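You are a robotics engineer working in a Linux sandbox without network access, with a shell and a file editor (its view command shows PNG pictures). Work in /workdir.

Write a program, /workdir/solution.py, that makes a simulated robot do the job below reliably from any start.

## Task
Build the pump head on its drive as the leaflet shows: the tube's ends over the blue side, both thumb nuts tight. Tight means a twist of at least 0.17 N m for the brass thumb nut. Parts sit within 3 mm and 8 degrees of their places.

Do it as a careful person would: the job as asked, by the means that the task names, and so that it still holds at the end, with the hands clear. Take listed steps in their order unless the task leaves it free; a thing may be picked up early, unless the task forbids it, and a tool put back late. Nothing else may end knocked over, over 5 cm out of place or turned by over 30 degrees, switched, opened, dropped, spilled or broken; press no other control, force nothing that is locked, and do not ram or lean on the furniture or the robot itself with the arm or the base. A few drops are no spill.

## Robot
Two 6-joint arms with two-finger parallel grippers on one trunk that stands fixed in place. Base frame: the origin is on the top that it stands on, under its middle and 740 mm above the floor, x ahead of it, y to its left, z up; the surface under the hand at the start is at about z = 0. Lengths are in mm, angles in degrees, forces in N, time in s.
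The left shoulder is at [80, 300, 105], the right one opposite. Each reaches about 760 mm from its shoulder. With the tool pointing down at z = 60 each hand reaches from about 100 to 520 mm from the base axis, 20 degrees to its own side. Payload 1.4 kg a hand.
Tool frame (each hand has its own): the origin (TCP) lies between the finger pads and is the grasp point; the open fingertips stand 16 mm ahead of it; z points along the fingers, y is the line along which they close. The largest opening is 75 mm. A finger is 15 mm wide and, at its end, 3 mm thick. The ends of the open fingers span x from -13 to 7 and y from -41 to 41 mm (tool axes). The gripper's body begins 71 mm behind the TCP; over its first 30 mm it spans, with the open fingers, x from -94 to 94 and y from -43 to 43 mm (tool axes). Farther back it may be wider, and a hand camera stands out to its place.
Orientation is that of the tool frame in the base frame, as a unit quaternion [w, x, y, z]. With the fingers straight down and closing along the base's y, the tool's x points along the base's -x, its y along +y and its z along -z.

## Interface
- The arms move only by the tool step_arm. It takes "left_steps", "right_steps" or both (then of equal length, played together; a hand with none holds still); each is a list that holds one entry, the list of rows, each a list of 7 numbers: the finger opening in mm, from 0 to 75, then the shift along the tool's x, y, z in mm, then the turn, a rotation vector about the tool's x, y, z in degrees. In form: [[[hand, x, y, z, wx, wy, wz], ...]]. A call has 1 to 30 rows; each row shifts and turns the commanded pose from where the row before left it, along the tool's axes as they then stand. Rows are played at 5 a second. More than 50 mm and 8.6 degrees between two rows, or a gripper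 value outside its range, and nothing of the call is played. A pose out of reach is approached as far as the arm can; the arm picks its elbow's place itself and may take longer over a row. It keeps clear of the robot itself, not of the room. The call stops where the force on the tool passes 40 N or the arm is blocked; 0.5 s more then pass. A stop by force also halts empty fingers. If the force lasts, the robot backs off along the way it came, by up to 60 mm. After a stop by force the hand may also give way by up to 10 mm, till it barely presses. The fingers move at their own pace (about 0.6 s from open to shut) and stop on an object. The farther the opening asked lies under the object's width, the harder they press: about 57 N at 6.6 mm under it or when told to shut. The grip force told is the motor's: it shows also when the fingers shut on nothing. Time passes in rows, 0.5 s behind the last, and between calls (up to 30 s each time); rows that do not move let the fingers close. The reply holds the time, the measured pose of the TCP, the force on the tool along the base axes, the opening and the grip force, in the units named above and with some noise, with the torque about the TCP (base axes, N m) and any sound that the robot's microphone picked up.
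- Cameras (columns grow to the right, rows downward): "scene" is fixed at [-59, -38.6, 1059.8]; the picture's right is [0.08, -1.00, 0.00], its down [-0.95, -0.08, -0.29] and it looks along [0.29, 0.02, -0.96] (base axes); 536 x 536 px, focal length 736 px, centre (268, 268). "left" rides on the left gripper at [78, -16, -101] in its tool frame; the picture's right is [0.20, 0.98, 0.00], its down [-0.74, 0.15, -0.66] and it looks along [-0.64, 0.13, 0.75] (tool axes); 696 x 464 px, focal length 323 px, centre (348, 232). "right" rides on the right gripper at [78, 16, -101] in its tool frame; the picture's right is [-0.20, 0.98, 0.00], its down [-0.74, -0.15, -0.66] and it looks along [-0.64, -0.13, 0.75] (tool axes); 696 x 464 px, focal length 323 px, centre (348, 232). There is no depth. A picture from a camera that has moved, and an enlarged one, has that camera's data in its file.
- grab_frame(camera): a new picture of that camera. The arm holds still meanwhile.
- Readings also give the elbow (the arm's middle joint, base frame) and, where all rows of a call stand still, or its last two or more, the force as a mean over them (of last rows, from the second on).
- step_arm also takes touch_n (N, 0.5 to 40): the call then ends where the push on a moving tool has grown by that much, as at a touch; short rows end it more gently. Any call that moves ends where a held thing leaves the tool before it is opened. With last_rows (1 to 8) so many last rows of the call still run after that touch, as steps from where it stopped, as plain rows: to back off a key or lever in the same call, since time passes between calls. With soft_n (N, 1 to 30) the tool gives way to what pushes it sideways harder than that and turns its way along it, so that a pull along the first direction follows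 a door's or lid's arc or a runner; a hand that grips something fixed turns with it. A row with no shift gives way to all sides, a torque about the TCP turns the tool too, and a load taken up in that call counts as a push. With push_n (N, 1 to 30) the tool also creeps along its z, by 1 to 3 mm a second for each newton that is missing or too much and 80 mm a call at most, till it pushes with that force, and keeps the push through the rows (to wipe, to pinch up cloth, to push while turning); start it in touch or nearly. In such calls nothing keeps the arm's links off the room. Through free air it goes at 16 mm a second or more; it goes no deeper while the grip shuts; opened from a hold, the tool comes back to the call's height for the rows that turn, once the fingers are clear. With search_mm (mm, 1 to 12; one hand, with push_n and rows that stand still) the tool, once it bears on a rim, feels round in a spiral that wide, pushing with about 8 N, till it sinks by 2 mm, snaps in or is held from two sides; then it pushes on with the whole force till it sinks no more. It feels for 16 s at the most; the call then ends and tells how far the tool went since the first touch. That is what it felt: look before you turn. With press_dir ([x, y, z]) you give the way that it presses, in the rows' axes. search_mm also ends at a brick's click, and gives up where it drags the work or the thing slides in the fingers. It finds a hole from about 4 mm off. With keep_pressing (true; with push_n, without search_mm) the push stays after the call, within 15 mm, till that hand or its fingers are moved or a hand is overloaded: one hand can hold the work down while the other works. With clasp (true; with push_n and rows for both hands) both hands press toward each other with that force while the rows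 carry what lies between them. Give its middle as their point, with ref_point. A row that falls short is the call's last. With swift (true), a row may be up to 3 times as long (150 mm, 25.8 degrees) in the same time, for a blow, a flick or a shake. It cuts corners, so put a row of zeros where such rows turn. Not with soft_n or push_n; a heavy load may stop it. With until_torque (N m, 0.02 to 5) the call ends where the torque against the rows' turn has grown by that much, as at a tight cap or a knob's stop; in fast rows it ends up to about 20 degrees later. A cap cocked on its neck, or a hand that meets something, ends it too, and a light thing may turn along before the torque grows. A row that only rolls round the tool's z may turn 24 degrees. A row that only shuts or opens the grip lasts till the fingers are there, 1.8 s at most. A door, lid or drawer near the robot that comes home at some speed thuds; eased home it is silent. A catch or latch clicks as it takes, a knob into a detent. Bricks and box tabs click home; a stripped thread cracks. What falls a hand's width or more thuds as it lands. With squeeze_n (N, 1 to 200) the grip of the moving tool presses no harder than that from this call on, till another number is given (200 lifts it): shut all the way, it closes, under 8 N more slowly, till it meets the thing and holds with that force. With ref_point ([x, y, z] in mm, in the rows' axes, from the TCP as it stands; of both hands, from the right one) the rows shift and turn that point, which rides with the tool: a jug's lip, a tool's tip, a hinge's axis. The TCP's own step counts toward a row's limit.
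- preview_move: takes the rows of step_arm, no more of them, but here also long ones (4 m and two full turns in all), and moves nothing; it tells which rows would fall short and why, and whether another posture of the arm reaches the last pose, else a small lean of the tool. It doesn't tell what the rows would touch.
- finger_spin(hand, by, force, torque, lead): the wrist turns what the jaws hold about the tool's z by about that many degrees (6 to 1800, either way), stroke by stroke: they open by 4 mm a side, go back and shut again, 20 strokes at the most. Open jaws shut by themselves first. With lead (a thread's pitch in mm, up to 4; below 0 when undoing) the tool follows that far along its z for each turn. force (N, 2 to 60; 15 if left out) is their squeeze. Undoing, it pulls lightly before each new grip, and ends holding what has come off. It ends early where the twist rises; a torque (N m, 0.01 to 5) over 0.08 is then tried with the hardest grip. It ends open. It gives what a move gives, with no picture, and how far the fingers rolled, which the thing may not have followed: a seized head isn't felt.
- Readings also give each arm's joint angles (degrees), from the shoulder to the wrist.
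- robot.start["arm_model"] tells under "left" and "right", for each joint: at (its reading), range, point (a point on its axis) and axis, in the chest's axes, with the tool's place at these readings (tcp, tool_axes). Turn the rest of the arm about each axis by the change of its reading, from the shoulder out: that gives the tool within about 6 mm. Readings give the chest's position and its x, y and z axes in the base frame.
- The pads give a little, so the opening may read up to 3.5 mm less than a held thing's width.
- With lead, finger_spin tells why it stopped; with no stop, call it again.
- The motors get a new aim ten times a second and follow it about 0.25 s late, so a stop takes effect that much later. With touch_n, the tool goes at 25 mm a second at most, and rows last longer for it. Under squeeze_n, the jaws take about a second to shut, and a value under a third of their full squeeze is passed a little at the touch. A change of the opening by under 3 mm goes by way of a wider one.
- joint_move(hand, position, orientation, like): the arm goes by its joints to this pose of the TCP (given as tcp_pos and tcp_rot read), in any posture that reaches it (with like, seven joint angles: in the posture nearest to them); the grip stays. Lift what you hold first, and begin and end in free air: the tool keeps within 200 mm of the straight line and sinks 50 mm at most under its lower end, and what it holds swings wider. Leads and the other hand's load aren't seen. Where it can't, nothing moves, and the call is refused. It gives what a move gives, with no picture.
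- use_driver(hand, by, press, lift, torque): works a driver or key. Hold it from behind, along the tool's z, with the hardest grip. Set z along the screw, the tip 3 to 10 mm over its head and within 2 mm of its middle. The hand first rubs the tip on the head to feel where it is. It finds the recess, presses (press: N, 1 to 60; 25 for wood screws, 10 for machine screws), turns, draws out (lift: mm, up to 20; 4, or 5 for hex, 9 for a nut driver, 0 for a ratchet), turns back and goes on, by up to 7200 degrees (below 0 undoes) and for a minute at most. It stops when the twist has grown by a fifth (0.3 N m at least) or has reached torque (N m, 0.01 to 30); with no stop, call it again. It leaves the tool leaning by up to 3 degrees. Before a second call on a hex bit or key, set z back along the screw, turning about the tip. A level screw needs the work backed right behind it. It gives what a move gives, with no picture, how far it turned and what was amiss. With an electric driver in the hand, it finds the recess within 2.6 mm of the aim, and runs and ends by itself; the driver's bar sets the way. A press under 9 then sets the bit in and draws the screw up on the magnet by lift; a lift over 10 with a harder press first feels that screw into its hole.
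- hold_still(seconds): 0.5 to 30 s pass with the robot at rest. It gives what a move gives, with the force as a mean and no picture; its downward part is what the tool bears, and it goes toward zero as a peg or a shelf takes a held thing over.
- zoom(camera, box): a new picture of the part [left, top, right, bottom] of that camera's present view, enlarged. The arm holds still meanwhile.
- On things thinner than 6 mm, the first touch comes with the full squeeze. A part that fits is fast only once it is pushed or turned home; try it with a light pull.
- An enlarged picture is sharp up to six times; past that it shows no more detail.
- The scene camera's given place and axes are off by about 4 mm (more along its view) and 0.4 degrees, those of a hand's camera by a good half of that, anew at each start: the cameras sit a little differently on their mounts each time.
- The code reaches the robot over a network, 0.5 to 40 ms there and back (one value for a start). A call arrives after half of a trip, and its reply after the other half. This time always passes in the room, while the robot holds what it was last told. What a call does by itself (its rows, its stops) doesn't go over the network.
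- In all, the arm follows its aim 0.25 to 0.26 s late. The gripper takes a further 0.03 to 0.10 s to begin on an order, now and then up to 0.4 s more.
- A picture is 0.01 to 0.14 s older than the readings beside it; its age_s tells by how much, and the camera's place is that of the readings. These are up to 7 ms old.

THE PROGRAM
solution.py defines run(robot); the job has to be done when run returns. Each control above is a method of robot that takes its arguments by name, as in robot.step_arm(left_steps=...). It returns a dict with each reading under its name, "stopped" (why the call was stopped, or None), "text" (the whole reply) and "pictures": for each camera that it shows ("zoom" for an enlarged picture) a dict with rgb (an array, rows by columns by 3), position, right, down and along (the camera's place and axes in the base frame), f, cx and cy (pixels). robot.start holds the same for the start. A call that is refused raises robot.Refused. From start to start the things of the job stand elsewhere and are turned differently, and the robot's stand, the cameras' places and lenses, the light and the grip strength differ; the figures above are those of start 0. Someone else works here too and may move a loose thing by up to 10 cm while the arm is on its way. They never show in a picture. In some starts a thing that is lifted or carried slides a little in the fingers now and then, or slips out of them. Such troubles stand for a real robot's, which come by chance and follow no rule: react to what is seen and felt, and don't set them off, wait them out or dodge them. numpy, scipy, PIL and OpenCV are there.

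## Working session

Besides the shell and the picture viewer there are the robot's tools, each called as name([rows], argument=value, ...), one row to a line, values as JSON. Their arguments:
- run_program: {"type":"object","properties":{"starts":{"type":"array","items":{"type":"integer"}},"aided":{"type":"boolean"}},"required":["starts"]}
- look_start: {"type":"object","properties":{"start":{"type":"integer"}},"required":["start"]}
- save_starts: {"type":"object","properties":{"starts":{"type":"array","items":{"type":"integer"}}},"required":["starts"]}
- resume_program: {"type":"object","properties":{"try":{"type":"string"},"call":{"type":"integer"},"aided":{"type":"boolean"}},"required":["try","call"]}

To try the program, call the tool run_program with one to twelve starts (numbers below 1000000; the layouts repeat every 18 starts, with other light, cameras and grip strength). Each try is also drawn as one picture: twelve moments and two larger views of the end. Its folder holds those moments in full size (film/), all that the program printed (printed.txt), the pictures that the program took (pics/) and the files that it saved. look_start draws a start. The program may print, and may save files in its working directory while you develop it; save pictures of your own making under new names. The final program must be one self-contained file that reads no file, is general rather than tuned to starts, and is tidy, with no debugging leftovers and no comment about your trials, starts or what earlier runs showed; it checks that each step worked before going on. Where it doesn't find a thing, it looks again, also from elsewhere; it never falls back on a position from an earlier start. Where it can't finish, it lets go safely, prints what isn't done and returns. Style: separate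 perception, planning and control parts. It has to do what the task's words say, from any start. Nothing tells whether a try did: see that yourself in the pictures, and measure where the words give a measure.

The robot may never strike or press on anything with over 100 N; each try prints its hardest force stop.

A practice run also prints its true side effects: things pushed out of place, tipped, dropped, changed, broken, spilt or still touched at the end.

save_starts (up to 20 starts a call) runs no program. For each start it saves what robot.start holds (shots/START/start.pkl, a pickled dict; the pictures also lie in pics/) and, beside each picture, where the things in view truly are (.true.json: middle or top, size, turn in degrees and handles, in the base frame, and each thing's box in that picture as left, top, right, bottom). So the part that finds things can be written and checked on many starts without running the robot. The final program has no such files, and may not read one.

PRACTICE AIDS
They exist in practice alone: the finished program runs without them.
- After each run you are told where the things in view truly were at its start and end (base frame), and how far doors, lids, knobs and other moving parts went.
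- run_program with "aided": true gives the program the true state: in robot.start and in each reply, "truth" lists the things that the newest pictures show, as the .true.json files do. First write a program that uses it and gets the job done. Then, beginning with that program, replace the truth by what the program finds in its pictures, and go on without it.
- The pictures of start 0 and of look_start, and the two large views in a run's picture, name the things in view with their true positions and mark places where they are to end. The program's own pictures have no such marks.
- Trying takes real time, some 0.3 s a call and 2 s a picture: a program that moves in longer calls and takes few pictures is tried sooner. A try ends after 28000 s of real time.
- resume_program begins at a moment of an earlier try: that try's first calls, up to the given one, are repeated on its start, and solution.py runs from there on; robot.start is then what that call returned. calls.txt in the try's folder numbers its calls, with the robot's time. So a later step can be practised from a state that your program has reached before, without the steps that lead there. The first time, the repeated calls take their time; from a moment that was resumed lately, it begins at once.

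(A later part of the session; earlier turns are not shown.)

```bash
cd /workdir && cat src/d_fit.py src/e_find.py
```

```text
# ---------------------------------------------------------------- perception: pictures and model fitting

class View:
    """A picture with its camera, whose axes may be off by the doubt, in degrees."""

    def __init__(self, picture, balance=(1.0, 1.0, 1.0), frame=None, doubt=0.5):
        self.rgb = np.asarray(picture["rgb"], np.float32) * np.float32(balance)
        if frame is None:
            u, _, vt = np.linalg.svd(np.array([picture[k] for k in ("right", "down", "along")], float).T)
            frame = pose(picture["position"], u @ vt)
        self.frame, self.doubt = frame, doubt
        self.f, self.centre = picture["f"], np.array([picture["cx"], picture["cy"]])
        self.size = np.array(self.rgb.shape[1::-1])
        self.smoothed = {}

    @property
    def eye(self):
        return self.frame[:3, 3]

    def project(self, points):
        local = apply(inv(self.frame), points)
        return self.centre + self.f * local[..., :2] / np.maximum(local[..., 2:], 1e-3)

    def on_level(self, pixels, z):
        """Where the rays through the pixels meet the level plane at height z."""
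        flat = (np.asarray(pixels, float) - self.centre) / self.f
        rays = np.concatenate([flat, np.ones_like(flat[..., :1])], -1) @ self.frame[:3, :3].T
        return self.eye + rays * (z - self.eye[2]) / np.minimum(rays[..., 2:], -1e-3)

    def scale(self, point):
        """Pixels to a millimetre at a point."""
        return self.f / max((point - self.eye) @ self.frame[:3, 2], 1.0)

    def contains(self, pixels, border=0.0):
        return ((pixels > border) & (pixels < self.size - border)).all(-1)

    def cropped(self, points, border, scale):
        """The part of the picture around the points, shrunk to so many pixels a millimetre at the most."""
        pixels, here = self.project(points), self.scale(points.mean(0))
        low = np.clip(pixels.min(0) - border * here, 0, self.size - 16).astype(int)
        high = np.clip(pixels.max(0) + border * here, low + 16, self.size).astype(int)
        step = max(1, round(here / scale))
        w, h = (high - low) // step
        rgb = self.rgb[low[1]:low[1] + h * step, low[0]:low[0] + w * step]
        cx, cy = (self.centre - low) / step
        return View(dict(rgb=cv2.resize(rgb, (w, h), interpolation=cv2.INTER_AREA), f=self.f / step, cx=cx, cy=cy), frame=self.frame)

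    def sample(self, pixels, blur=0.7):
        if blur not in self.smoothed:
            self.smoothed[blur] = cv2.GaussianBlur(self.rgb, (0, 0), blur)
        grid = (pixels - 0.5).astype(np.float32).reshape(pixels.shape[0], -1, 2)
        found = cv2.remap(self.smoothed[blur], grid, None, cv2.INTER_LINEAR, borderMode=cv2.BORDER_REPLICATE)
        return found.reshape(*pixels.shape[:-1], 3)


def screened(points, eye, screens, extra=0.0):
    """Which points are hidden from the eye; a screen is a solid, its pose, and by how much it is taken larger."""
    hidden = np.zeros(len(points), bool)
    for solid, place, grown in screens:
        hidden |= solid.hides(apply(inv(place), points), apply(inv(place), eye), grown + extra)
    return hidden


class Samples:
    """The points on a model's edges that one view shows, with the edges' normals in the picture."""

    def __init__(self, view, model, frame, screens=()):
        eye = apply(inv(frame), view.eye)
        seen = [edge.seen_from(eye) for edge in model.edges]
        group = np.concatenate([np.full(len(s[0]), i) for i, s in enumerate(seen)])
        points, tangents, outward = (np.vstack(column) for column in zip(*seen))
        world = apply(frame, points)
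        pixels = view.project(world)
        sunk = np.array([edge.sunk for edge in model.edges])[group, None]
        facing = ~model.solid.hides(points + sunk * UP, eye, -0.35)
        shown = view.contains(pixels, 3) & facing & ~screened(world, view.eye, screens)
        self.share = shown.sum() / max(facing.sum(), 1)
        self.points, self.group, self.pixels = points[shown], group[shown], pixels[shown]
        along = unit(view.project(apply(frame, self.points + 0.1 * tangents[shown])) - self.pixels)
        out = view.project(apply(frame, self.points + 0.1 * outward[shown])) - self.pixels
        self.normals = along[:, ::-1] * [1, -1]
        self.normals *= np.where((self.normals * out).sum(1) < 0, -1, 1)[:, None]
        self.looks = np.array([edge.look for edge in model.edges])[self.group]
        self.weights = np.array([edge.weight for edge in model.edges])[self.group]

    def thinned(self, cell):
        """The weights, lowered where many samples fall into one cell of the picture."""
        _, cells, counts = np.unique(np.floor(self.pixels / cell) @ [1, 1e4], return_inverse=True, return_counts=True)
        return self.weights * np.minimum(2 / counts[cells], 1)


def edge_strength(change, looks):
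    """How well a change of colour, taken outward across edges, agrees with their looks."""
    grey = change.mean(-1, keepdims=True)
    anyway = np.sqrt(grey[..., 0] ** 2 + 2 * ((change - grey) ** 2).sum(-1))
    return np.where(looks.any(-1), -(change * looks).sum(-1), anyway)


def find_edges(view, samples, reach):
    """For each sample, the offset in pixels of the best edge within reach, and how clear that edge is."""
    pitch = max(0.5, reach / 12)
    offsets = np.arange(-math.ceil(reach / pitch) - 2, math.ceil(reach / pitch) + 3) * pitch
    along = samples.normals[:, ::-1] * [1, -1]
    grid = (samples.pixels[:, None, None] + offsets[:, None, None] * samples.normals[:, None, None]
            + np.array([-1.5, 0, 1.5])[:, None] * max(1.0, pitch) * along[:, None, None])
    profile = view.sample(grid, max(0.7, round(pitch * 2) / 2)).mean(2)
    change = (profile[:, 2:] - profile[:, :-2]) / (2 * pitch) * max(1.0, pitch)
    strength = edge_strength(change, samples.looks[:, None])
    before, middle, after = strength[:, :-2], strength[:, 1:-1], strength[:, 2:]
    offsets = offsets[2:-2]
    merit = np.sqrt(np.maximum(middle, 0)) * (middle >= before) * (middle > after) * np.exp(-0.7 * (offsets / reach) ** 2)
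    rows, best = np.arange(len(merit)), merit.argmax(1)
    a, b, c = before[rows, best], middle[rows, best], after[rows, best]
    clear = np.clip((b - 0.8) / 3.0, 0, 1) * (merit[rows, best] > 0)
    return offsets[best] + pitch * np.clip(0.5 * (a - c) / np.minimum(a - 2 * b + c, -1e-6), -1, 1), clear


def nudged(frame, step, pivot):
    """The frame shifted and turned about a pivot, by six numbers in its own axes."""
    turn = rot(step[3:])
    return frame @ pose(pivot + step[:3] - turn @ pivot, turn)


def offset_between(frame, other, pivot):
    relative = inv(frame) @ other
    return np.concatenate([apply(relative, pivot) - pivot, rotvec(relative)])


def slopes(view, frame, samples, pivot):
    """Pixels that each sample moves along its normal for a millimetre or degree of the model."""
    to_camera = inv(view.frame) @ frame
    local = apply(to_camera, samples.points)
    pull = np.concatenate([samples.normals, -(samples.normals * local[:, :2]).sum(1, keepdims=True) / local[:, 2:]], 1)
    pull = (pull * view.f / local[:, 2:]) @ to_camera[:3, :3]
    return np.hstack([pull, np.radians(np.cross(samples.points - pivot, pull))])


class Fit:
    """A model's pose; the share tells how much of it is in view, the score how much of that was found there."""

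    def __init__(self, frame, score=0.0, share=0.0):
        self.frame, self.score, self.share = frame, score, share

    def __lt__(self, other):
        return self.score < other.score


def support(slope, weights, hit):
    """The share of the edges that were found, halfway between its mean and its value in the worst direction."""
    across = unit(slope)
    found, expected = (across.T @ (across * w[:, None]) + np.eye(2) * pad for w, pad in ((weights * hit, 1), (weights, 2)))
    return (np.linalg.eigvals(np.linalg.solve(expected, found)).real.min() + (hit * weights).sum() / weights.sum()) / 2


def refine(view, model, frame, spread, reach, screens=()):
    """Pulls a model onto the edges within reach of it; spread is how far each way it is likely to lie off."""
    fit, pivot = Fit(frame), UP * model.height * 0.6
    stiffness = np.diag(1.0 / np.square(spread))
    for reach in [reach * 0.6 ** i for i in range(12) if reach * 0.6 ** i > 0.3] + [0.3, 0.3]:
        samples = Samples(view, model, fit.frame, screens)
        if not len(samples.points):
            return Fit(frame)
        scale = view.scale(apply(fit.frame, pivot))
        span, noise = max(reach * scale, 2.0), max(0.12 * scale, 0.8)
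        offsets, clear = find_edges(view, samples, span)
        slope = slopes(view, fit.frame, samples, pivot)
        drift, step = offset_between(frame, fit.frame, pivot), np.zeros(6)
        for _ in range(5):
            miss = offsets - slope @ step
            trust = samples.weights * clear / (1 + (3 * miss / span) ** 2) ** 2 / max(noise, span / 6) ** 2 / 4
            step = np.linalg.solve(slope.T @ (slope * trust[:, None]) + stiffness, slope.T @ (trust * offsets) - stiffness @ drift)
        hit = clear * (np.abs(offsets - slope @ step) < 1.5 * noise)
        fit = Fit(nudged(fit.frame, step, pivot), support(slope[:, :2], samples.thinned(2 * scale), hit), samples.share)
    return fit


def sweep(view, model, frames, reach, grain, screens, keep=4):
    """Slides the model across the picture from each of the poses, and gives the best few places."""
    pivot = UP * model.height * 0.6
    scale = view.scale(apply(frames[len(frames) // 2], pivot))
    cell = max(1.0, scale * grain)
    small = cv2.resize(cv2.GaussianBlur(view.rgb, (0, 0), 0.6 * cell), None, fx=1 / cell, fy=1 / cell)
    n = int(reach * scale / cell) + 1
    gradient = np.stack([cv2.Sobel(small, -1, 1, 0), cv2.Sobel(small, -1, 0, 1)], -1) / 8
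    norms = {look: np.hypot(*(edge_strength(gradient[..., i], np.array(look)) for i in (0, 1))) + 1.5
             for look in {edge.look for edge in model.edges}}
    maps, found = {}, []
    for frame in frames:
        samples = Samples(view, model, frame, screens)
        if len(samples.points) < 12:
            continue
        total = np.zeros((2 * n + 1, 2 * n + 1), np.float32)
        sectors = np.round(np.arctan2(samples.normals[:, 1], samples.normals[:, 0]) / (np.pi / 8)).astype(int) % 16
        alike = np.cos((sectors[:, None] - sectors) * np.pi / 8) ** 8 @ samples.weights
        weights = samples.thinned(2 * scale) * np.sqrt(alike.mean() / alike)
        for (x, y), sector, group, weight in zip((samples.pixels / cell).astype(int), sectors, samples.group, weights):
            look = model.edges[group].look
            if (look, sector) not in maps:
                across = gradient @ np.float32([math.cos(sector * np.pi / 8), math.sin(sector * np.pi / 8)])
                agree = np.maximum(edge_strength(across, np.array(look)), 0) / norms[look]
                maps[look, sector] = np.pad(np.float32(agree ** 3), n + 1, constant_values=0.1)
            total += weight * maps[look, sector][y + 1:y + 2 * n + 2, x + 1:x + 2 * n + 2]
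        total = cv2.GaussianBlur(total, (0, 0), 0.6) / (weights.sum() + 10)
        for y, x in np.argwhere((total == cv2.dilate(total, np.ones((5, 5)))) & (total > 0.8 * total.max())):
            shift = view.frame[:3, :2] @ (np.array([x - n, y - n]) * cell / view.scale(apply(frame, pivot)))
            found.append((total[y, x], shifted(frame, shift)))
    return sorted(found, key=lambda item: -item[0])[:keep]


def variants(frame, view, turns=(0,), depths=(0,)):
    """A pose turned about its own axis and shifted along the line of sight."""
    ray = unit(frame[:3, 3] - view.eye)
    return [shifted(frame @ pose(yaw=turn), ray * depth) for turn in turns for depth in depths]


def centred(frame, tool):
    """The pose of a round part put halfway between the fingers, with its y along theirs."""
    hold = inv(tool) @ frame
    axis = unit(hold[:3, 2] * [1, 0, 1])
    return tool @ pose(hold[:3, 3] * [1, 0, 1], np.column_stack([np.cross([0, 1, 0], axis), [0, 1, 0], axis]))


def match(view, model, guesses, reach, spread, screens=()):
    """Finds a model within so many millimetres of any of the guessed poses."""
    grain = np.clip(model.radius / 16, 0.7, max(2.0, reach / 7))
    places = sweep(view, model, guesses, reach, grain, screens)
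    fits = [refine(view, model, frame, spread, max(3.0, 1.5 * grain), screens) for _, frame in places]
    return max(fits, default=Fit(guesses[0]))


# ---------------------------------------------------------------- perception: finding things on the table

class Clue:
    """How a kind of thing shows from afar: a patch of some colour at some height, set off from a ring around it.

    A fit is sought within reach of the patch, in turns a step apart, and is believed if it scores over sure.
    """

    def __init__(self, count, look, height, patch, surround, least, reach, step, sure):
        self.count, self.look, self.height, self.patch, self.surround = count, np.float32(look), height, patch, surround
        self.least, self.reach, self.step, self.sure = least, reach, step, sure


CLUES = {DRIVE: Clue(1, (1.1, 0.2, -1.0), DECK, (0, 50), (95, 115), 0.05, 30, 4, 0.65),
         BOARDS[1]: Clue(1, (-1.0, -0.3, 0.8), 6, (0, 95), None, 0.1, 60, 3, 0.66),
         BOARDS[0]: Clue(1, (-1.0, -0.3, 0.8), 6, (0, 75), None, 0.1, 60, 3, 0.66),
         TRACK: Clue(1, GREEN, 30, (25, 50), (70, 90), 0.05, 25, 6, 0.6),
         DISC: Clue(1, RED, 16, (0, 22), (34, 44), 0.15, 12, 15, 0.6),
         NUT: Clue(2, (0.3, 0.7, -1.0), 14, (0, 11), (18, 28), 0.14, 8, 9, 0.79),
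         ROLLER: Clue(3, LIGHT, 16, (3.5, 9), (12, 22), 0.14, 7, 20, 0.79),
         ROTOR: Clue(1, (0, -0.2, -0.8), 10, (0, 22), (32, 42), 0.15, 14, 12, 0.66),
         COVER: Clue(1, DARK, 24, (0, 8), (17, 25), 0.25, 10, 4, 0.62)}


def table_grid(xs, ys, cell, z):
    return np.stack(np.meshgrid(np.arange(*xs, cell), np.arange(*ys, cell), [z]), -1)[:, :, 0]


def in_sight(view, points, border=2.0):
    """Which points a view shows steeply enough to tell where they are."""
    rays = points - view.eye
    return view.contains(view.project(points), border) & ((rays ** 2).sum(-1) * math.radians(view.doubt) < -45 * rays[..., 2])


def commonest(colours):
    """The commonest among logarithmic colours that are neither dark nor far from grey."""
    tints = colours - colours.mean(1, keepdims=True)
    light = colours.mean(1) > np.percentile(colours.mean(1), 80) - 0.5
    centre = np.zeros(3)
    for width in (0.06, 0.04, 0.03, 0.02):
        weights = light * np.exp(-(((tints - centre) / width) ** 2).sum(1) / 2) + 1e-12
        centre = np.average(tints, 0, weights)
    return np.average(colours, 0, weights)


class TableMap:
    """A view laid out flat on the table, as the logarithm of each colour over the table's own."""

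    CELL = 2.0

    def __init__(self, view, screens):
        self.view = view
        self.points = table_grid((-140, 700), (-690, 690), self.CELL, 15.0)
        self.shown = in_sight(view, self.points)
        for screen in screens:
            self.blank(screen)
        self.colours = np.log(view.sample(view.project(self.points), 1.0).clip(0) + 12)
        if self.shown[::3, ::3].any():
            self.colours -= commonest(self.colours[::3, ::3][self.shown[::3, ::3]])

    def blank(self, screen):
        """Leaves out what a screen hides."""
        coarse = self.points[1::3, 1::3]
        hidden = screened(coarse.reshape(-1, 3), self.view.eye, [screen], 3.0).reshape(coarse.shape[:2])
        self.shown &= ~hidden.repeat(3, 0).repeat(3, 1)

    def mean_over(self, values, radii, sector=(0, 360)):
        """The mean of the shown values over a part of a ring around each cell, and the share of it that is shown."""
        n = int(radii[1] / self.CELL) + 1
        x, y = np.mgrid[-n:n + 1, -n:n + 1] * self.CELL
        kernel = np.float32((np.hypot(x, y) >= radii[0]) & (np.hypot(x, y) < radii[1])
                            & ((np.degrees(np.arctan2(y, x)) - sector[0]) % 360 < sector[1]))
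        total, share = (cv2.filter2D(np.float32(v * self.shown), -1, kernel / kernel.sum()) for v in (values, 1))
        return total / np.maximum(share, 0.05), share

    def spots(self, clue):
        """Places that answer to a clue, the best first."""
        values = self.colours @ clue.look
        answer, share = self.mean_over(values, clue.patch)
        if clue.surround:
            sides = np.sort([self.mean_over(values, clue.surround, (start, 45))[0] for start in range(0, 360, 45)], 0)
            answer = answer - sides[-2]
        answer = answer * np.clip(share * 2.5 - 1, 0, 1)
        size = int(clue.patch[1] / self.CELL) | 1
        peaks = (answer == cv2.dilate(answer, np.ones((size, size)))) & (answer > clue.least)
        return self.view.on_level(self.view.project(self.points[peaks][np.argsort(-answer[peaks])]), clue.height)

    def clutter(self):
        """Points on whatever is not bare table."""
        grey = self.colours.mean(-1)
        odd = self.shown & ((np.ptp(self.colours, axis=-1) > 0.16) | (grey > 0.28))
        return self.points[::4, ::4][cv2.erode(np.uint8(odd), np.ones((5, 5)))[::4, ::4] > 0]


def resting(view, model, spot, things):
    """The poses in which a model may rest so that its patch shows at a spot."""
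    clue, floor = CLUES[model], 0.0
    for level in (6.0, 14.0) if model in PARTS else ():
        under = view.on_level(view.project(spot), level + clue.height - 4) * [1, 1, 0] + UP * (level - 1)
        if any(thing.model in BOARDS and thing.distance(under) < 0 for thing in things):
            floor = level
    place = view.on_level(view.project(spot), clue.height + floor) * [1, 1, 0] + UP * floor
    poses = [pose(place, yaw=yaw) for yaw in np.arange(0, max(model.period, 1), clue.step)]
    if model in (ROLLER, NUT):
        lying = pose([-model.height / 2, 0, model.radius], rot([0, 90, 0]))
        poses += [pose(place, yaw=yaw) @ lying for yaw in range(0, 360, 15)]
    return poses


def examine(view, model, poses, reach, screens):
    """Fits a model that rests near one of the poses; what is hidden of it counts against the fit."""
    places = np.array([frame[:3, 3] for frame in poses])
    crop = view.cropped(np.vstack([places, places + UP * model.height]), model.radius * 1.3 + reach + 10,
                        25 / model.radius ** 0.7)
    tilt = 5.0 if model in PARTS else view.doubt
    spread = [6, 6, 2 + 2 * view.doubt, tilt, tilt, 8]
    fit = match(crop, model, poses, reach, spread, screens)
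    if reach > 20:
        level = pose(view.on_level(view.project(fit.frame[:3, 3]), poses[0][2, 3]), yaw=yaw_of(fit.frame))
        fit = max(fit, match(crop, model, variants(level, view, (-3, 0, 3)), reach / 3, spread, screens))
    return Fit(fit.frame, fit.score * min(fit.share / 0.6, 1), fit.share)


def find_leaflet(view, screens):
    """The leaflet stands somewhere on the far side of the table and faces the robot."""
    poses = [pose([x, y, 0], yaw=yaw) for x in range(500, 720, 50) for y in range(-350, 351, 50) for yaw in range(-114, -65, 4)]
    fit = examine(view, LEAFLET, poses, 45, screens)
    return [Thing(LEAFLET, fit.frame)] if fit.score > 0.7 else []


def candidates(table, model, things, screens):
    """Fits of a model at the places that answer to its clue, as (fit, model)."""
    clue, view = CLUES[model], table.view
    spots = table.spots(clue)[:missing(model, things) + (7 if clue.surround else 2)] if missing(model, things) else []
    return [(examine(view, model, resting(view, model, spot, things), clue.reach, screens), model) for spot in spots]


def missing(model, things):
    return max(CLUES[model].count - sum(thing.model is model for thing in things), 0)


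def scan(view, known, screens, shunned=()):
    """Finds in a view the things that are neither known nor shunned; gives the sure ones and the doubtful ones."""
    things = known + ([] if any(thing.model is LEAFLET for thing in known) else find_leaflet(view, screens))
    screens = screens + [thing.screen for thing in things if thing.model not in BOARDS]
    table, doubtful = TableMap(view, screens), []
    for rivals in ((DRIVE,), BOARDS, (TRACK,), (DISC,), (NUT,), (ROLLER,), (ROTOR,), (COVER,)):
        found = [candidate for model in rivals for candidate in candidates(table, model, things, screens)]
        for fit, model in sorted(found, key=first, reverse=True):
            thing = Thing(model, fit.frame)
            if not missing(model, things) or any(thing.may_be(other, view) for other in [*things, *doubtful, *shunned]):
                continue
            if fit.score > CLUES[model].sure:
                things.append(thing)
                if model not in BOARDS:
                    screens.append(thing.screen)
                    table.blank(thing.screen)
            elif fit.score > CLUES[model].sure - 0.15:
                doubtful.append(thing)
    return things[len(known):], doubtful
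```

```bash
cd /workdir && cat src/f_camera.py src/g_space.py src/h_plan.py
```

```text
# ---------------------------------------------------------------- perception: cameras

class Camera:
    """Takes whole or enlarged pictures, with the table's grey balanced to the same grey in each."""

    DOUBT, TILES = 0.5, 3

    def __init__(self, robot, name):
        self.robot, self.name = robot, name
        self.lens = View(robot.start["pictures"][name], doubt=self.DOUBT)
        self.balance = 128.0 / table_colour(self.lens)

    @property
    def frame(self):
        return self.lens.frame

    def lens_at(self, frame):
        """A view that tells where points would show with the camera at that pose."""
        view = copy.copy(self.lens)
        view.frame = frame
        return view

    def whole(self):
        return View(self.robot.grab_frame(camera=self.name)["pictures"][self.name], self.balance, self.frame, self.DOUBT)

    def enlarged(self, middle, width):
        size = self.lens.size
        half = np.clip(width, size[0] / 6, size[0]) * size / size[0] / 2
        middle = np.clip(middle, half, size - half)
        box = np.clip([*(middle - half), *(middle + half)], 0, [*size, *size]).tolist()
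        return View(self.robot.zoom(camera=self.name, box=box)["pictures"]["zoom"], self.balance, self.frame, self.DOUBT)

    def mosaic(self):
        """The whole picture, put together from enlarged ones that are all made equally bright."""
        whole, times = self.whole(), self.TILES
        (w, h), centre = whole.size, whole.centre * times
        rgb = cv2.resize(whole.rgb, None, fx=times, fy=times)
        for corner in np.ndindex(times, times):
            tile = self.enlarged((np.array(corner) + 0.5) * whole.size / times, w / times + 2)
            scale, (x, y) = whole.f * times / tile.f, corner * whole.size
            warp = np.column_stack([np.eye(2) * scale, centre - 0.5 - (tile.centre - 0.5) * scale - [x, y]])
            sharp = cv2.warpAffine(tile.rgb, warp, (w, h), flags=cv2.INTER_CUBIC, borderMode=cv2.BORDER_REPLICATE)
            rgb[y:y + h, x:x + w] = sharp * np.median((rgb[y:y + h, x:x + w].sum(-1) + 1) / (np.abs(sharp.sum(-1)) + 1))
        return View(dict(rgb=rgb, f=whole.f * times, cx=centre[0], cy=centre[1]), frame=self.frame, doubt=self.DOUBT)

    def close_up(self, points, border):
        """A picture enlarged to hold the points, with so many millimetres around them."""
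        pixels = np.clip(self.lens_at(self.frame).project(points), 0, self.lens.size)
        extent = np.ptp(pixels, axis=0) + 2 * border * self.lens.f / np.linalg.norm(points.mean(0) - self.frame[:3, 3])
        return self.enlarged((pixels.min(0) + pixels.max(0)) / 2, (extent / self.lens.size).max() * self.lens.size[0])


class HandCamera(Camera):
    """A camera on a hand. Its mount is measured against the open fingertips."""

    DOUBT, TILES = 2.5, 2

    def __init__(self, robot, arm):
        super().__init__(robot, arm.hand)
        self.arm = arm
        self.mount = inv(arm.tool) @ self.lens.frame
        self.mount_score = 0.0

    @property
    def frame(self):
        return self.arm.tool @ self.mount

    def calibrate(self):
        tool = self.arm.tool
        view = self.close_up(apply(tool, block((-22, 7), (-44, 44), (-5, 16))), 12)
        fit = match(view, FINGERTIPS, variants(tool, view, depths=range(-9, 10, 3)), 9, [4, 4, 4, 0.2, 0.2, 0.2])
        if fit.score > max(self.mount_score, 0.6):
            self.mount, self.mount_score = inv(fit.frame) @ view.frame, fit.score
        return self.mount_score > 0.85


def table_colour(view):
    """The commonest colour among the lighter parts of the table in a view."""
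    pixels = view.project(table_grid((0, 480), (-450, 450), 6.0, 0.0))
    colours = view.sample(pixels[view.contains(pixels, 2)]) + 1
    shades = np.log(colours[colours.sum(1) > 0.55 * np.percentile(colours.sum(1), 80)])
    tints = shades - shades.mean(1, keepdims=True)
    weights = np.ones(len(tints))
    for width in (0.1, 0.05, 0.03, 0.03):
        weights = np.exp(-(((tints - np.average(tints, 0, weights)) / width) ** 2).sum(1) / 2) + 1e-12
    return np.exp(np.average(shades, 0, weights))


# ---------------------------------------------------------------- planning: free space and paths

MAST = Solid([cylinder(52, 0, 40), cylinder(46, 40, 95),
              np.vstack([around(24, 80), around(30, 650, (-170, 0))])])
ARM_BASES = Solid([cylinder(50, 0, 165, (65, y)) for y in (-300, 300)])


@functools.lru_cache(maxsize=None)
def hand_cloud(opening, side):
    """Points on the hand in tool axes, closer together toward the fingertips."""
    fingers = [finger_pieces(s, opening) for s in (1, -1)]
    return np.vstack([Solid([f[0] for f in fingers]).cloud(4.0), Solid([f[1] for f in fingers]).cloud(8.0),
                      Solid(hand_solid(opening).pieces[2:4] + hand_solid(opening).pieces[6:]
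                            + [block((66, 94), (-16 * side - 14, -16 * side + 14), (-118, -86))]).cloud(16.0)])


def arm_solid(kinematics, joints):
    tool, points, _ = kinematics.chain(joints)
    around_joint = block((-45, 45), (-45, 45), (-45, 45))
    links = [np.vstack([a + around_joint, b + around_joint]) for a, b in zip(points[1:4], points[2:5])]
    return Solid(links + [apply(tool, block((-98, 94), (-64, 64), (-170, -50))), apply(tool, block((-52, 7), (-58, 58), (-50, 16)))])


@functools.lru_cache(maxsize=None)
def fence(low, high):
    """Walls that keep the hands between two values of y."""
    return Solid([block((-600, 1200), ys, (0, 900)) for ys in ((low - 500, low), (high, high + 500))])


def eased(kinematics, tool, margin=3.0, radius=0.0):
    """A tool pose leaned outward just enough to come within reach, and raised by what a load of that radius dips."""
    tips = apply(tool, [0, 0, 16])
    axis = np.cross(unit([*(tips[:2] - kinematics.base), 0]), UP)
    for lean in range(70):
        leaned = shifted(turned(tool, axis * lean, tips), UP * radius * math.sin(math.radians(lean)))
        if kinematics.margin(kinematics.inverse(leaned)) >= margin:
            return leaned
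    return tool


class Space:
    """What one arm must keep clear of: the table, the robot, and the solids given with their poses."""

    def __init__(self, kinematics, obstacles):
        self.kinematics = kinematics
        self.obstacles = [(solid, inv(frame)) for solid, frame in obstacles] + [(MAST, np.eye(4)), (ARM_BASES, np.eye(4))]

    def wrist_cloud(self, frames):
        """The wrist motor, which stands out from the hand in the plane of the arm."""
        wrist = frames[:, :3, :3] @ self.kinematics.wrist + frames[:, :3, 3]
        across = unit(np.cross(UP, wrist - [*self.kinematics.base, 0]))
        out = unit(np.cross(frames[:, :3, 2], across))
        axes = np.stack([out, across, np.cross(out, across)], 1)
        return wrist[:, None] + block((30, 65, 100), (-32, 0, 32), (-32, 32)) @ axes

    def points(self, frames, opening, load=None):
        frames = np.reshape(frames, (-1, 4, 4))
        cloud = hand_cloud(round(opening), self.kinematics.side)
        cloud = cloud if load is None else np.vstack([cloud, load])
        points = cloud @ frames[:, :3, :3].transpose(0, 2, 1) + frames[:, None, :3, 3]
        return np.concatenate([points, self.wrist_cloud(frames)], 1)

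    def clearance(self, frames, opening, load=None):
        """For each tool pose, the least distance of the hand (and the load's points) from anything."""
        points = self.points(frames, opening, load)
        gaps = [solid.distance(apply(back, points)).min(-1) for solid, back in self.obstacles]
        return np.min(gaps + [points[..., 2].min(1)], 0)

    def crowding(self, frame, opening, rise, floor):
        """A cost for coming down onto a tool pose, which grows with everything that the hand passes closely."""
        points = self.points([shifted(frame, UP * z) for z in (0, rise / 2, rise)], opening).reshape(-1, 3)
        gaps = np.concatenate([solid.gaps(apply(back, points), 14.0) for solid, back in self.obstacles]
                              + [[min(points[:, 2].min() - floor, 14.0)]])
        return ((14 - gaps) ** 3 / 1000).sum() + 10 * np.maximum(0.5 - gaps, 0).max()

    def hidden(self, points, eye):
        """The share of the points that the obstacles hide from the eye."""
        return screened(points, eye, [(solid, inv(back), -1.0) for solid, back in self.obstacles]).mean()

    def room(self, points, reach):
        """How far each point is from the nearest obstacle."""
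        return np.min([solid.distance(apply(back, points), reach) for solid, back in self.obstacles], 0)

    def route(self, start, goal, opening, load=None, wanted=25.0):
        """Joint angles along a way from start to goal, over cruising postures where the straight way is too tight."""
        def cruise(joints, lift):
            return np.array([joints[0], lift, 82 - lift * 0.75, 80, 90, joints[5]])

        def raised(joints, by):
            return np.minimum(joints + [0, -by * 0.3, -by * 0.7, by * 0.4, 0, 0], np.maximum(joints, self.top))

        ends = self.clearance([self.kinematics.forward(q) for q in (start, goal)], opening, load)
        options = [[]] + [[raised(start, by), raised(goal, by)] for by in (10, 20)]
        for lift in (0, -25):
            a, b = cruise(start, lift), cruise(goal, lift)
            options += [[a], [b], [a, b], [raised(start, 12), a, b, raised(goal, 12)]]
        best = None
        for stops in options:
            path = self.joined([start, *stops, goal])
            frames = np.array([self.kinematics.forward(q) for q in path])
            run = np.concatenate([[0], np.cumsum(np.linalg.norm(np.diff(frames[:, :3, 3], axis=0), axis=1))])
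            needed = np.minimum(wanted, np.minimum(ends[0] + 0.3 * run, ends[1] + 0.3 * (run[-1] - run)) - 3)
            lack = (needed - self.clearance(frames, opening, load)).max()
            if best is None or lack < best[0]:
                best = lack, [start, *stops, goal]
            if lack <= 0:
                break
        return best

    @property
    def top(self):
        return self.kinematics.limits[:, 1] - 3

    @staticmethod
    def joined(stops, step=3.0):
        legs = [np.linspace(a, b, int(np.abs(b - a).max() / step) + 2)[1:] for a, b in zip(stops, stops[1:])]
        return np.vstack([stops[0], *legs])


# ---------------------------------------------------------------- planning: grasps and seats

class Grip:
    """How a kind of part is held: its width between the fingers, and tool poses in its frame, each with a cost.

    A part with a drop is let go that far over its seat, where the fingers would otherwise meet something.
    """

    def __init__(self, width, grasps, costs, drop=0.0):
        self.width, self.grasps, self.costs, self.drop = width, np.array(grasps), np.array(costs), drop
        self.opening, self.let_go = min(width + 14, 75.0), width + 8


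ALL_ROUND = [((0, 0), heading) for heading in range(0, 360, 10)]
TRACK_WALL = [(around(38.5, 0, start=angle, end=angle, count=1)[0, :2], angle + side)
              for angle in range(40, 141, 10) for side in (-90, 90)]


def grip_from_above(width, tips, spots=ALL_ROUND, lean_cost=0.1, drop=0.0):
    """Grasps at spots, each a place and a heading, with the fingertips so high on the part."""
    grasps, costs = [], []
    for (place, heading), lean in itertools.product(spots, (0, 5, -5, 10, -10, 15, 20, 25, 30)):
        turn = tool_down(heading, lean)
        dip = min((turn @ [x, 0, 4])[2] for x in (-4.5, 7))
        grasps.append(pose(np.array([*place, tips - dip]) - turn @ [0, 0, 12], turn))
        costs.append(lean_cost * abs(lean))
    return Grip(width, grasps, costs, drop)


def grip_lying(width, height):
    """Grasps across a round part that lies with its x down, leaning toward its top as far as the table allows."""
    turns = [tool_down(0, 65), tool_down(0, 70), tool_down(180, -55), tool_down(180, -62)]
    return Grip(width, [pose(UP * height - turn @ [1, 0, 12], turn) for turn in turns], [0, 1, 0, 1])


GRIPS = {ROTOR: grip_from_above(50, 1.5), ROLLER: grip_from_above(19, 4.0), DISC: grip_from_above(50, 1.2),
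         TRACK: grip_from_above(12, 25.0, TRACK_WALL, drop=8.0), COVER: grip_from_above(20, 10.0),
         NUT: grip_from_above(24.5, 4.5, lean_cost=0.2)}
LYING_GRIPS = {ROLLER: grip_lying(19, 8.0), NUT: grip_lying(24.5, 9.5)}
TWIST = grip_from_above(24.5, 6.0, ALL_ROUND[:1], lean_cost=0.2)


def grip_for(part):
    return LYING_GRIPS[part.model] if part.lying and part.model in LYING_GRIPS else GRIPS[part.model]


def reach_cost(kinematics, tools, rise):
    """A cost for working at tool poses and so far above them: infinite out of reach, small well inside it."""
    joints = kinematics.inverse(tools)
    margin = np.minimum(kinematics.margin(joints), kinematics.margin(kinematics.inverse(shifted(tools, UP * rise))))
    cost = np.maximum(9 - margin, 0) ** 2 / 25 + np.abs(joints[..., 5]) / 200
    return np.where(margin > 2.0, cost, np.inf)


class Seat:
    """Where a part belongs on the thing that carries it; the entry is how far above that it first touches."""

    def __init__(self, model, carrier, offset, entry):
        self.model, self.carrier, self.offset, self.entry = model, carrier, offset, entry
        self.turns = np.arange(0, 360, model.period or 15)

    def frame(self, turn=0.0):
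        return self.carrier.frame @ pose(self.offset, yaw=turn)

    def tools(self, grasps):
        """The tool's pose for each of the grasps and each of the seat's turns."""
        return np.array([self.frame(turn) @ grasps for turn in self.turns]).swapaxes(0, 1)

    def costs(self, kinematics, tools):
        return reach_cost(kinematics, tools, self.entry + 6)

    def entered(self, place):
        """Whether a part that is so placed in the seat's frame has got past the first touch."""
        return place[2, 3] < self.entry - 2.5

    def holds(self, frame):
        """Whether a part at that pose sits in the seat."""
        place = inv(self.frame()) @ frame
        turned_by = abs(wrap(yaw_of(place), self.model.period)) if self.model.period > 20 else 0
        return np.hypot(*place[:2, 3]) < 2.5 and place[2, 3] < 2.2 and tilt_of(place) < 5 and turned_by < 8


class Thread(Seat):
    """A nut's seat. Its turns run clockwise, and a turn is the better the longer a stroke can go on from it."""

    STEP, STROKE = 7.5, 20

    def __init__(self, carrier, stud):
        super().__init__(NUT, carrier, (*stud, DECK + 39), 7)
        self.turns = np.arange(0, -360, -self.STEP)

    def entered(self, place):
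        return place[2, 3] < self.entry - 0.8 and np.hypot(*place[:2, 3]) < 1.3

    def centres(self, frame):
        place = inv(self.frame()) @ frame
        return np.hypot(*place[:2, 3]) < 3 and place[2, 3] < self.entry + 2 and tilt_of(place) < 12

    def costs(self, kinematics, tools):
        costs = super().costs(kinematics, tools)
        ahead = np.array([np.roll(costs, -i, 1) for i in range(self.STROKE + 1)])
        within = np.logical_and.accumulate(ahead < np.inf)
        steps = within.sum(0) - 1
        strain = np.where(within, ahead, 0).sum(0) / np.maximum(steps, 1)
        return np.where(steps >= 6, costs + strain + 120 / np.maximum(steps, 1) - 120 / self.STROKE, np.inf)


class Spot(Seat):
    """A free place on the table. A part that is held at too steep a lean is left there to tip upright."""

    def __init__(self, model, place):
        super().__init__(model, Thing(None, pose(place)), (0, 0, 0), 10)
        self.turns = np.arange(0, 360, 15)

    def tools(self, grasps):
        middle, limited = UP * self.model.height / 2, []
        for grasp in grasps:
            lean = math.degrees(math.atan2(-grasp[2, 0], -grasp[2, 2]))
            excess = lean - np.clip(lean, -25, 36)
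            dip = self.model.radius * abs(math.sin(math.radians(excess))) - middle[2] * (1 - math.cos(math.radians(excess)))
            limited.append(shifted(turned(grasp, grasp[:3, 1] * excess, middle), UP * dip))
        return super().tools(np.array(limited))


class Planner:
    """Chooses how one arm takes a part, and how it then brings it to its seat."""

    def __init__(self, space, eye, part, grip):
        self.space, self.kinematics, self.eye = space, space.kinematics, eye
        self.part, self.grip = part, grip

    def pick_cost(self, tool):
        part = self.part
        seen = apply(part.frame, part.model.cloud[::3])
        hidden = self.space.hidden(seen, apply(shifted(tool, UP * 30), self.eye))
        return self.space.crowding(tool, self.grip.opening, 40, part.corners[:, 2].min()) + 12 * hidden

    def seat_cost(self, tool, seat):
        return self.space.crowding(shifted(tool, UP * self.grip.drop), self.grip.let_go, max(seat.entry + 8, 20), 0.0)

    def choose(self, seat, near=None):
        """The cheapest grasp as (cost, grasp); near is a tool pose that it should stay close to."""
        picks, places = self.part.frame @ self.grip.grasps, seat.tools(self.grip.grasps)
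        costs = (self.grip.costs + reach_cost(self.kinematics, picks, 15))[:, None] + seat.costs(self.kinematics, places)
        if near is not None:
            costs += np.linalg.norm(picks[:, :3, :3] - near[:3, :3], axis=(1, 2))[:, None] * 2
        at_pick, at_seat, best = {}, {}, (np.inf, None)
        for i, j in zip(*np.unravel_index(np.argsort(costs, None), costs.shape)):
            least = min(at_pick.values(), default=0), min(at_seat.values(), default=0)
            if costs[i, j] + (sum(least) if len(at_pick) > 12 else 0) >= best[0]:
                break
            if i not in at_pick:
                at_pick[i] = self.pick_cost(picks[i])
            if costs[i, j] + at_pick[i] + least[1] < best[0]:
                key = tuple(np.round(places[i, j, :3].ravel() * ([8, 8, 8, 0.3] * 3)))
                if key not in at_seat:
                    at_seat[key] = self.seat_cost(places[i, j], seat)
                best = min(best, (costs[i, j] + at_pick[i] + at_seat[key], self.grip.grasps[i]), key=first)
        return best

    def turn_for(self, seat, grasp):
        """The number of the best of the seat's turns for a grasp, with its cost."""
        tools = seat.tools(grasp[None])
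        costs = [cost + self.seat_cost(tool, seat) if cost < np.inf else cost
                 for tool, cost in zip(tools[0], seat.costs(self.kinematics, tools)[0])]
        return int(np.argmin(costs)), min(costs)

    def onward_costs(self, spot, seat):
        """For each turn in which the part may be left on a spot, a cost for reaching it there and then its seat."""
        grasps = self.grip.grasps
        later = self.grip.costs + seat.costs(self.kinematics, seat.tools(grasps)).min(1)
        return (reach_cost(self.kinematics, spot.tools(grasps), 15) + later[:, None]).min(0)

    def stroke(self, thread, start, step=Thread.STEP):
        """Tool poses from a start clockwise round a stud, as far as the arm reaches and the hand is free."""
        tools = np.array([turned(start, UP * -step * i, thread.frame()[:3, 3]) for i in range(thread.STROKE + 1)])
        free = self.kinematics.margin(self.kinematics.inverse(tools)) > 1.0
        free &= self.space.clearance(shifted(tools, UP * 5), self.grip.opening) > 2.0
        return tools[:max(np.logical_and.accumulate(free).sum(), 3)]

    def twisting_grasp(self, thread):
        """The tool's pose in a thread's frame from which the best stroke begins, as (cost, grasp)."""
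        options = [(*self.turn_for(thread, grasp), cost, grasp) for grasp, cost in zip(TWIST.grasps, TWIST.costs)]
        turn, cost, extra, grasp = min(options, key=lambda option: option[1] + option[2])
        return cost + extra, pose(yaw=thread.turns[turn]) @ grasp


def free_spots(space, model, bases, clutter, count=3):
    """Places on the table with room for a part, handy for the arms that stand at the bases, the best first."""
    grid = table_grid((20, 480), (-420, 421), 15.0, 3.0).reshape(-1, 3)
    room = space.room(grid, model.radius + 60)
    if len(clutter):
        room = np.minimum(room, KDTree(clutter[:, :2]).query(grid[:, :2])[0])
    merit = np.where(room > model.radius + 4, np.minimum(room - model.radius, 45), -np.inf) - np.abs(grid[:, 1]) / 20
    for base in bases:
        merit -= 10 * ((np.linalg.norm(grid[:, :2] - base, axis=1) - 300) / 110) ** 4
    spots = []
    while len(spots) < count and merit.max() > -np.inf:
        place = grid[merit.argmax()]
        spots.append(Spot(model, place * [1, 1, 0]))
        merit[np.linalg.norm(grid - place, axis=1) < 70] = -np.inf
    return spots


# ---------------------------------------------------------------- planning: where to look

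LOOKOUTS = [np.array([swing, *shape, 90.0, roll]) for swing in (-10, 15, 40, 65, 90)
            for shape in ((0, 95, 85), (20, 68, 85)) for roll in (-105, -55, 0, 55, 105)]


class Search:
    """Keeps count of how likely each part of the table is to hold a missing thing of each kind."""

    def __init__(self, models):
        self.points = table_grid((-20, 540), (-560, 561), 20.0, 15.0).reshape(-1, 3)
        self.chance = {model: np.ones(len(self.points)) for model in models}
        self.looks = []

    def suspect(self, thing, spread, weight):
        if thing.model in self.chance:
            bell = np.exp(-((self.points - thing.middle)[:, :2] ** 2).sum(1) / 2 / spread ** 2) + 1e-9
            self.chance[thing.model] += weight * bell / bell.sum()

    def sight(self, view, screens):
        """Which points a view shows well, and from another side than the earlier looks did."""
        shown = in_sight(view, self.points, 0.1 * view.f) & ~screened(self.points, view.eye, screens, 18.0)
        for frame, seen in self.looks:
            if np.abs(frame - view.frame).max() < 30:
                shown &= ~seen
        return shown

    def gain(self, view, screens, models):
        seen = self.sight(view, screens)
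        return sum(self.chance[model][seen].sum() / self.chance[model].sum() for model in models)

    def note(self, view, screens):
        seen = self.sight(view, screens)
        self.looks.append((view.frame, seen))
        for chance in self.chance.values():
            chance[seen] *= 0.15
```

```bash
cd /workdir && cat src/k_arm.py src/z_job.py
```

```text
# ---------------------------------------------------------------- control: one arm

class Setback(Exception):
    """A step did not work; the job looks again and tries anew."""


class Arm:
    """Moves one arm to true tool poses, making up for the friction and the bias of its joints."""

    FRICTION = np.array([0.25, 0.7, 0.7, 0.35, 0.35, 0.3])
    SIDES = np.array([1, 1, 1, -1, 1, 1])
    TRIMMING = [0, 1, 3, 5]

    def __init__(self, robot, hand):
        self.robot, self.hand = robot, hand
        model = robot.start["arm_model"][hand], np.array(robot.start["chest position"])
        self.as_read, self.kinematics = Kinematics(*model), Kinematics(*model)
        self.opening = 75.0
        self.read(robot.start)
        self.aim = self.joints
        self.lag, self.way = np.zeros(6), np.zeros(6)

    def read(self, reply):
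        w, *xyz = reply[self.hand + "_tcp_rot"]
        joints = self.as_read.inverse(pose(reply[self.hand + "_tcp_pos"], Rotation.from_quat([*xyz, w]).as_matrix()))
        told = np.delete(reply[self.hand + "_joint angles"], 2)
        self.joints = joints if np.abs(joints - told).max() < 1.0 else told
        self.width = reply[self.hand + "_grip_width"]
        self.reply = reply
        if reply["stopped"]:
            self.aim = self.joints
        return reply["stopped"]

    @property
    def tool(self):
        return self.kinematics.forward(self.joints)

    @property
    def screen(self):
        return hand_solid(round(self.width)), self.tool, 1.2

    def correct(self, true_tool):
        """Changes the bias so that the present readings mean this pose."""
        for _ in range(3):
            miss = np.concatenate([true_tool[:3, 3] - self.tool[:3, 3], rotvec(true_tool @ inv(self.tool))])
            slope = self.kinematics.jacobian(self.joints)
            self.kinematics.bias = self.kinematics.bias + np.linalg.solve(slope.T @ slope + 0.01 * np.eye(6), slope.T @ miss)

    def posture(self, tool):
        joints = self.kinematics.inverse(tool)
        if self.kinematics.margin(joints) < -2.0:
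            raise Setback("a pose is out of reach")
        return joints

    def play(self, postures, openings=None, **options):
        """Plays one row for each posture; gives why the arm stopped early, or None."""
        postures = np.clip(postures, *(self.as_read.limits + [0.3, -0.3]).T)
        rows = [(joints, opening) for a, b, opening in zip([self.aim, *postures], postures, openings or itertools.repeat(self.opening))
                for joints in self.rows_through([a, b], 48.0, 8.4)]
        for start in range(0, len(rows), 30):
            steps = []
            for joints, self.opening in rows[start:start + 30]:
                step = inv(self.as_read.forward(self.aim)) @ self.as_read.forward(joints)
                steps.append([float(v) for v in (self.opening, *step[:3, 3], *rotvec(step))])
                self.aim = joints
            if self.read(self.robot.step_arm(**{self.hand + "_steps": [steps]}, **options)):
                return self.reply["stopped"]
        return None

    def rows_through(self, stops, shift=40.0, turn=8.0):
        """Postures along straight lines in joint space, with the tool at most so far apart."""
        rows = []
        for a, b in zip(stops, stops[1:]):
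            probe = [self.as_read.forward(q) for q in np.linspace(a, b, 13)]
            steps = [inv(p) @ q for p, q in zip(probe, probe[1:])]
            longest = max(max(np.linalg.norm(s[:3, 3]) / shift, np.linalg.norm(rotvec(s)) / turn) for s in steps)
            rows += list(np.linspace(a, b, math.ceil(12 * longest + 1e-6) + 1)[1:])
        return rows

    def jump(self, joints):
        """Goes by the joints to a posture, which also makes the commanded pose known again."""
        self.aim = np.clip(joints, *(self.as_read.limits + [1.0, -1.0]).T)
        frame = self.as_read.forward(self.aim)
        x, y, z, w = Rotation.from_matrix(frame[:3, :3]).as_quat().tolist()
        try:
            self.read(self.robot.joint_move(hand=self.hand, position=frame[:3, 3].tolist(), orientation=[w, x, y, z],
                                            like=np.insert(self.aim, 2, 0).tolist()))
        except self.robot.Refused as refusal:
            self.aim = self.joints
            raise Setback(f"the {self.hand} arm cannot go there: {refusal}") from None

    def follow(self, stops):
        """Goes through free air along postures."""
        rows = self.rows_through([self.aim, *stops])
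        self.way = np.zeros(6)
        if self.play(rows + rows[-1:]):
            raise Setback(f"the {self.hand} arm was stopped on its way: {self.reply['stopped']}")
        if np.abs(self.joints - stops[-1]).max() > 4.0:
            self.jump(stops[-1])

    def grip(self, opening, **options):
        return self.play([self.aim] * 2, [opening] * 2, **options)

    def line_to(self, goal, step):
        """Rows that take the tool straight from its aim to a pose, leading by the lag."""
        start = self.kinematics.forward(self.aim - self.lag)
        shift, turn = goal[:3, 3] - start[:3, 3], rotvec(goal @ inv(start))
        count = math.ceil(max(np.linalg.norm(shift) / step, np.linalg.norm(turn) / 4.0) + 1e-6)
        frames = [shifted(turned(start, turn * s, start[:3, 3]), shift * s) for s in np.arange(1, count + 1) / count]
        return [self.posture(eased(self.kinematics, frame, margin=-1.0)) + self.lag for frame in frames]

    def slide(self, goal, step=4.0, **options):
        rows = self.line_to(goal, step)
        self.way = np.zeros(6)
        return self.play(rows + rows[-1:], **options)

    def relax(self):
        """Takes back the command to where the arm is, so that it presses no more."""
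        self.lag, self.way = np.zeros(6), np.zeros(6)
        rows = self.rows_through([self.aim, self.joints])
        self.play(rows + rows[-1:])

    def approach(self, aim, chosen):
        """Backs the chosen joints off and brings them to an aim, each always from the same side."""
        before = aim - chosen * self.way * (2 * self.FRICTION + 0.3)
        if self.play(self.rows_through([self.aim, before], 15.0, 5.0) + [before, (before + aim) / 2, aim, aim]):
            raise Setback(f"the {self.hand} arm met something: {self.reply['stopped']}")

    def settle(self, goal, tolerance, tries, point=(0, 0, 16), radius=0.0):
        """Brings a point of the tool onto its goal, and trims each way of missing it with one joint alone."""
        target = self.posture(goal)
        if not self.way.any() or np.abs(self.joints - target).max() > 1.2:
            self.lag, self.way = (self.lag if self.way.any() else self.SIDES * self.FRICTION), self.SIDES
            self.approach(target + self.lag, np.ones(6))
        for _ in range(tries):
            slope = self.kinematics.jacobian(self.joints)
            slope[:3] += np.radians(np.cross(slope[3:].T, self.tool[:3, :3] @ point)).T
            slope = slope[np.ix_([0, 1, 2, 5], self.TRIMMING)]
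            miss = [*(apply(goal, point) - apply(self.tool, point)), rotvec(goal @ inv(self.tool))[2]]
            change = np.linalg.solve(slope, miss)
            wrong = np.abs(change) * np.linalg.norm(slope * [[1], [1], [0.25], [math.radians(radius)]], axis=0) > tolerance
            if not wrong.any():
                break
            chosen, step = np.zeros(6), np.zeros(6)
            chosen[self.TRIMMING], step[self.TRIMMING] = wrong, change * wrong
            self.approach(self.aim + 0.8 * step, chosen)
        self.lag = self.aim - self.joints

    def dip(self, depth):
        """Lowers the tool by the shoulder alone, so that the other joints stay exactly as they are."""
        step = np.eye(6)[1] * depth / -self.kinematics.jacobian(self.joints)[2, 1]
        start = np.where(step, self.joints + self.FRICTION, self.aim)
        self.lag = start - self.joints
        return self.play([start + step * share for share in (0.2, 0.4, 0.6, 0.8, 1, 1)])


# ---------------------------------------------------------------- control: the job

class Job:
    """Builds the pump head in the leaflet's order, and tries each step anew after a setback."""

    ATTEMPTS, LOOKS, DETOUR = 7, 16, 8.0

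    def __init__(self, robot):
        self.bench = Bench()
        self.scene = Camera(robot, "scene")
        self.workers = left, right = [Worker(robot, hand, self.bench) for hand in HANDS]
        left.other, right.other = right, left

    # -- finding things

    def screens(self, worker=None, joints=None):
        """The robot as the scene camera sees it, or as a worker's camera does from a posture."""
        screens = [(MAST, np.eye(4), 0.0), (ARM_BASES, np.eye(4), 0.0)]
        screens += [(arm_solid(w.arm.kinematics, w.arm.joints), np.eye(4), -15.0) for w in self.workers if w is not worker]
        return screens + ([(hand_solid(75), worker.arm.kinematics.forward(joints), 2.0)] if worker else [])

    def lookouts(self):
        """Each way of looking at the table, as a worker (none for the scene camera), a posture and a view."""
        yield None, None, self.scene.lens
        for worker in self.workers:
            space = worker.space(other_at=worker.PARKED)
            for joints in LOOKOUTS:
                tool = worker.arm.kinematics.forward(joints)
                if space.clearance(tool, 75)[0] > 25:
                    yield worker, joints, worker.camera.lens_at(tool @ worker.camera.mount)

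    def search(self, counts, looks):
        """Looks over the table, each time from where most is left to see, till so many things of each kind are known."""
        search = Search(counts)
        for thing in self.bench.lost:
            search.suspect(thing, 80, 20000)
        for _ in range(looks):
            wanted = [model for model, count in counts.items() if len(self.bench.all(model)) < count]
            if not wanted:
                return
            tall = self.bench.tall
            worker, joints, _ = max(self.lookouts(), key=lambda way: search.gain(way[2], self.screens(*way[:2]) + tall, wanted))
            if worker:
                worker.other.park()
                worker.travel(joints, 75.0)
                if not worker.camera.mount_score:
                    worker.camera.calibrate()
            view, screens = (worker.camera if worker else self.scene).mosaic(), self.screens(worker, worker and worker.arm.joints)
            found, doubtful = scan(view, self.bench.things, screens, self.bench.shunned)
            for thing in found:
                self.bench.add(thing)
            search.note(view, screens + self.bench.tall)
            for thing in doubtful:
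                search.suspect(thing, 20, 500)

    def find(self, model):
        """The loose things of a kind, looked for if none is known."""
        if not self.bench.loose(model):
            self.search({model: len(self.bench.all(model)) + 1}, self.LOOKS)
        if not self.bench.loose(model):
            raise Setback(f"no {model.name} can be found")
        return self.bench.loose(model)

    # -- choosing

    def spots(self, part, workers):
        clutter = TableMap(self.scene.whole(), self.screens() + [part.screen]).clutter()
        space = workers[0].space(part, other_at=Worker.PARKED)
        return free_spots(space, part.model, [worker.arm.kinematics.base for worker in workers], clutter)

    def detours(self, part, seat):
        """Ways of bringing a part to its seat by a free spot, as (cost, worker, part, spot)."""
        for taker, builder in itertools.product(self.workers, repeat=2):
            if reach_cost(taker.arm.kinematics, part.frame @ grip_for(part).grasps, 15).min() == np.inf:
                continue
            if seat.costs(builder.arm.kinematics, seat.tools(GRIPS[part.model].grasps)).min() == np.inf:
                continue
            for spot in self.spots(part, (taker, builder)):
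                onward = builder.planner(Thing(part.model, spot.frame()), part).onward_costs(spot, seat)
                spot.turns = spot.turns[onward < onward.min() + 1.0]
                cost, grasp = taker.planner(part).choose(spot) if len(spot.turns) else (np.inf, None)
                if grasp is not None:
                    turn = spot.turns[taker.planner(part).turn_for(spot, grasp)[0]]
                    cost += builder.planner(Thing(part.model, spot.frame(turn)), part).choose(seat)[0]
                    yield cost + self.DETOUR, taker, part, spot

    def plan(self, seat):
        """The cheapest next move toward filling a seat, as a worker, a part and where it is to go."""
        parts = self.find(seat.model)
        plans = [(worker.planner(part).choose(seat)[0], worker, part, seat)
                 for part in parts if not part.lying for worker in self.workers]
        if min(map(first, plans), default=np.inf) > 2 * self.DETOUR:
            plans += [plan for part in parts for plan in self.detours(part, seat)]
        cost, *plan = min(plans, key=first, default=[np.inf])
        if cost == np.inf:
            raise Setback(f"the {seat.model.name} is out of reach")
        return plan

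    # -- doing

    def call(self, worker):
        worker.other.park()
        if worker.drive_bias is None:
            worker.meet_drive()
        worker.arm.kinematics.bias = worker.drive_bias

    def fetch(self, seat):
        """Gets a part for the seat into a hand that can put it there; gives that worker."""
        for _ in range(4):
            worker, part, place = self.plan(seat)
            self.call(worker)
            worker.pick(part, place)
            if place is seat:
                return worker
            worker.put_down(place)
        raise Setback(f"the {seat.model.name} cannot be brought to its seat")

    def mount(self, seat):
        self.fetch(seat).insert(seat)

    def fasten(self, thread):
        nuts = [nut for nut in self.bench.all(NUT) if nut.mounted and thread.centres(nut.frame)]
        if not nuts:
            worker = self.fetch(thread)
            nuts = [worker.held]
            worker.start_nut(thread)
        worker = min(self.workers, key=lambda worker: worker.planner(nuts[0]).twisting_grasp(thread)[0])
        self.call(worker)
        worker.tighten(nuts[0], thread)

    def recover(self):
        """Frees the hands after a setback."""
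        for worker in self.workers:
            worker.get_clear()
        for worker in self.workers:
            if worker.held is not None:
                grasp, planner = inv(worker.hold), worker.planner(worker.held)
                worker.put_down(min(self.spots(worker.held, [worker]), key=lambda spot: planner.turn_for(spot, grasp)[1]))

    def steps(self):
        """The leaflet's steps, each as a name, an action and a seat."""
        drive = self.bench.drive
        yield "rotor", self.mount, Seat(ROTOR, drive, (0, 0, DECK), 8)
        rotor = self.bench.all(ROTOR)[0]
        for pin in PINS:
            yield "rollers", self.mount, Seat(ROLLER, rotor, (*pin, 8), 23)
        yield "disc", self.mount, Seat(DISC, rotor, (0, 0, 24), 7)
        yield "track", self.mount, Seat(TRACK, drive, (0, 0, DECK), 46)
        yield "cover", self.mount, Seat(COVER, drive, (0, 0, DECK + 34), 12)
        for stud in STUDS + STUDS[:1]:
            yield "nuts", self.fasten, Thread(drive, stud)

    def insist(self, action, *arguments):
        """Does an action, and after a setback frees the hands and does it again."""
        for attempt in range(self.ATTEMPTS):
            try:
                if attempt:
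                    self.recover()
                    self.find(DRIVE)
                return action(*arguments)
            except Setback as setback:
                trouble = setback
        raise trouble

    def survey(self):
        for worker in self.workers:
            worker.arm.jump(worker.PARKED)
        self.search({LEAFLET: 1, DRIVE: 1, **{model: CLUES[model].count for model in PARTS}}, 7)
        self.find(DRIVE)

    def withdraw(self):
        for worker in self.workers:
            worker.park()

    def run(self):
        name = "survey"
        try:
            self.insist(self.survey)
            for name, action, seat in self.steps():
                self.insist(action, seat)
        except Setback as setback:
            print(f"Not done: {name} and all after it, because {setback}.")
            self.recover()
        self.insist(self.withdraw)


def run(robot):
    Job(robot).run()
```

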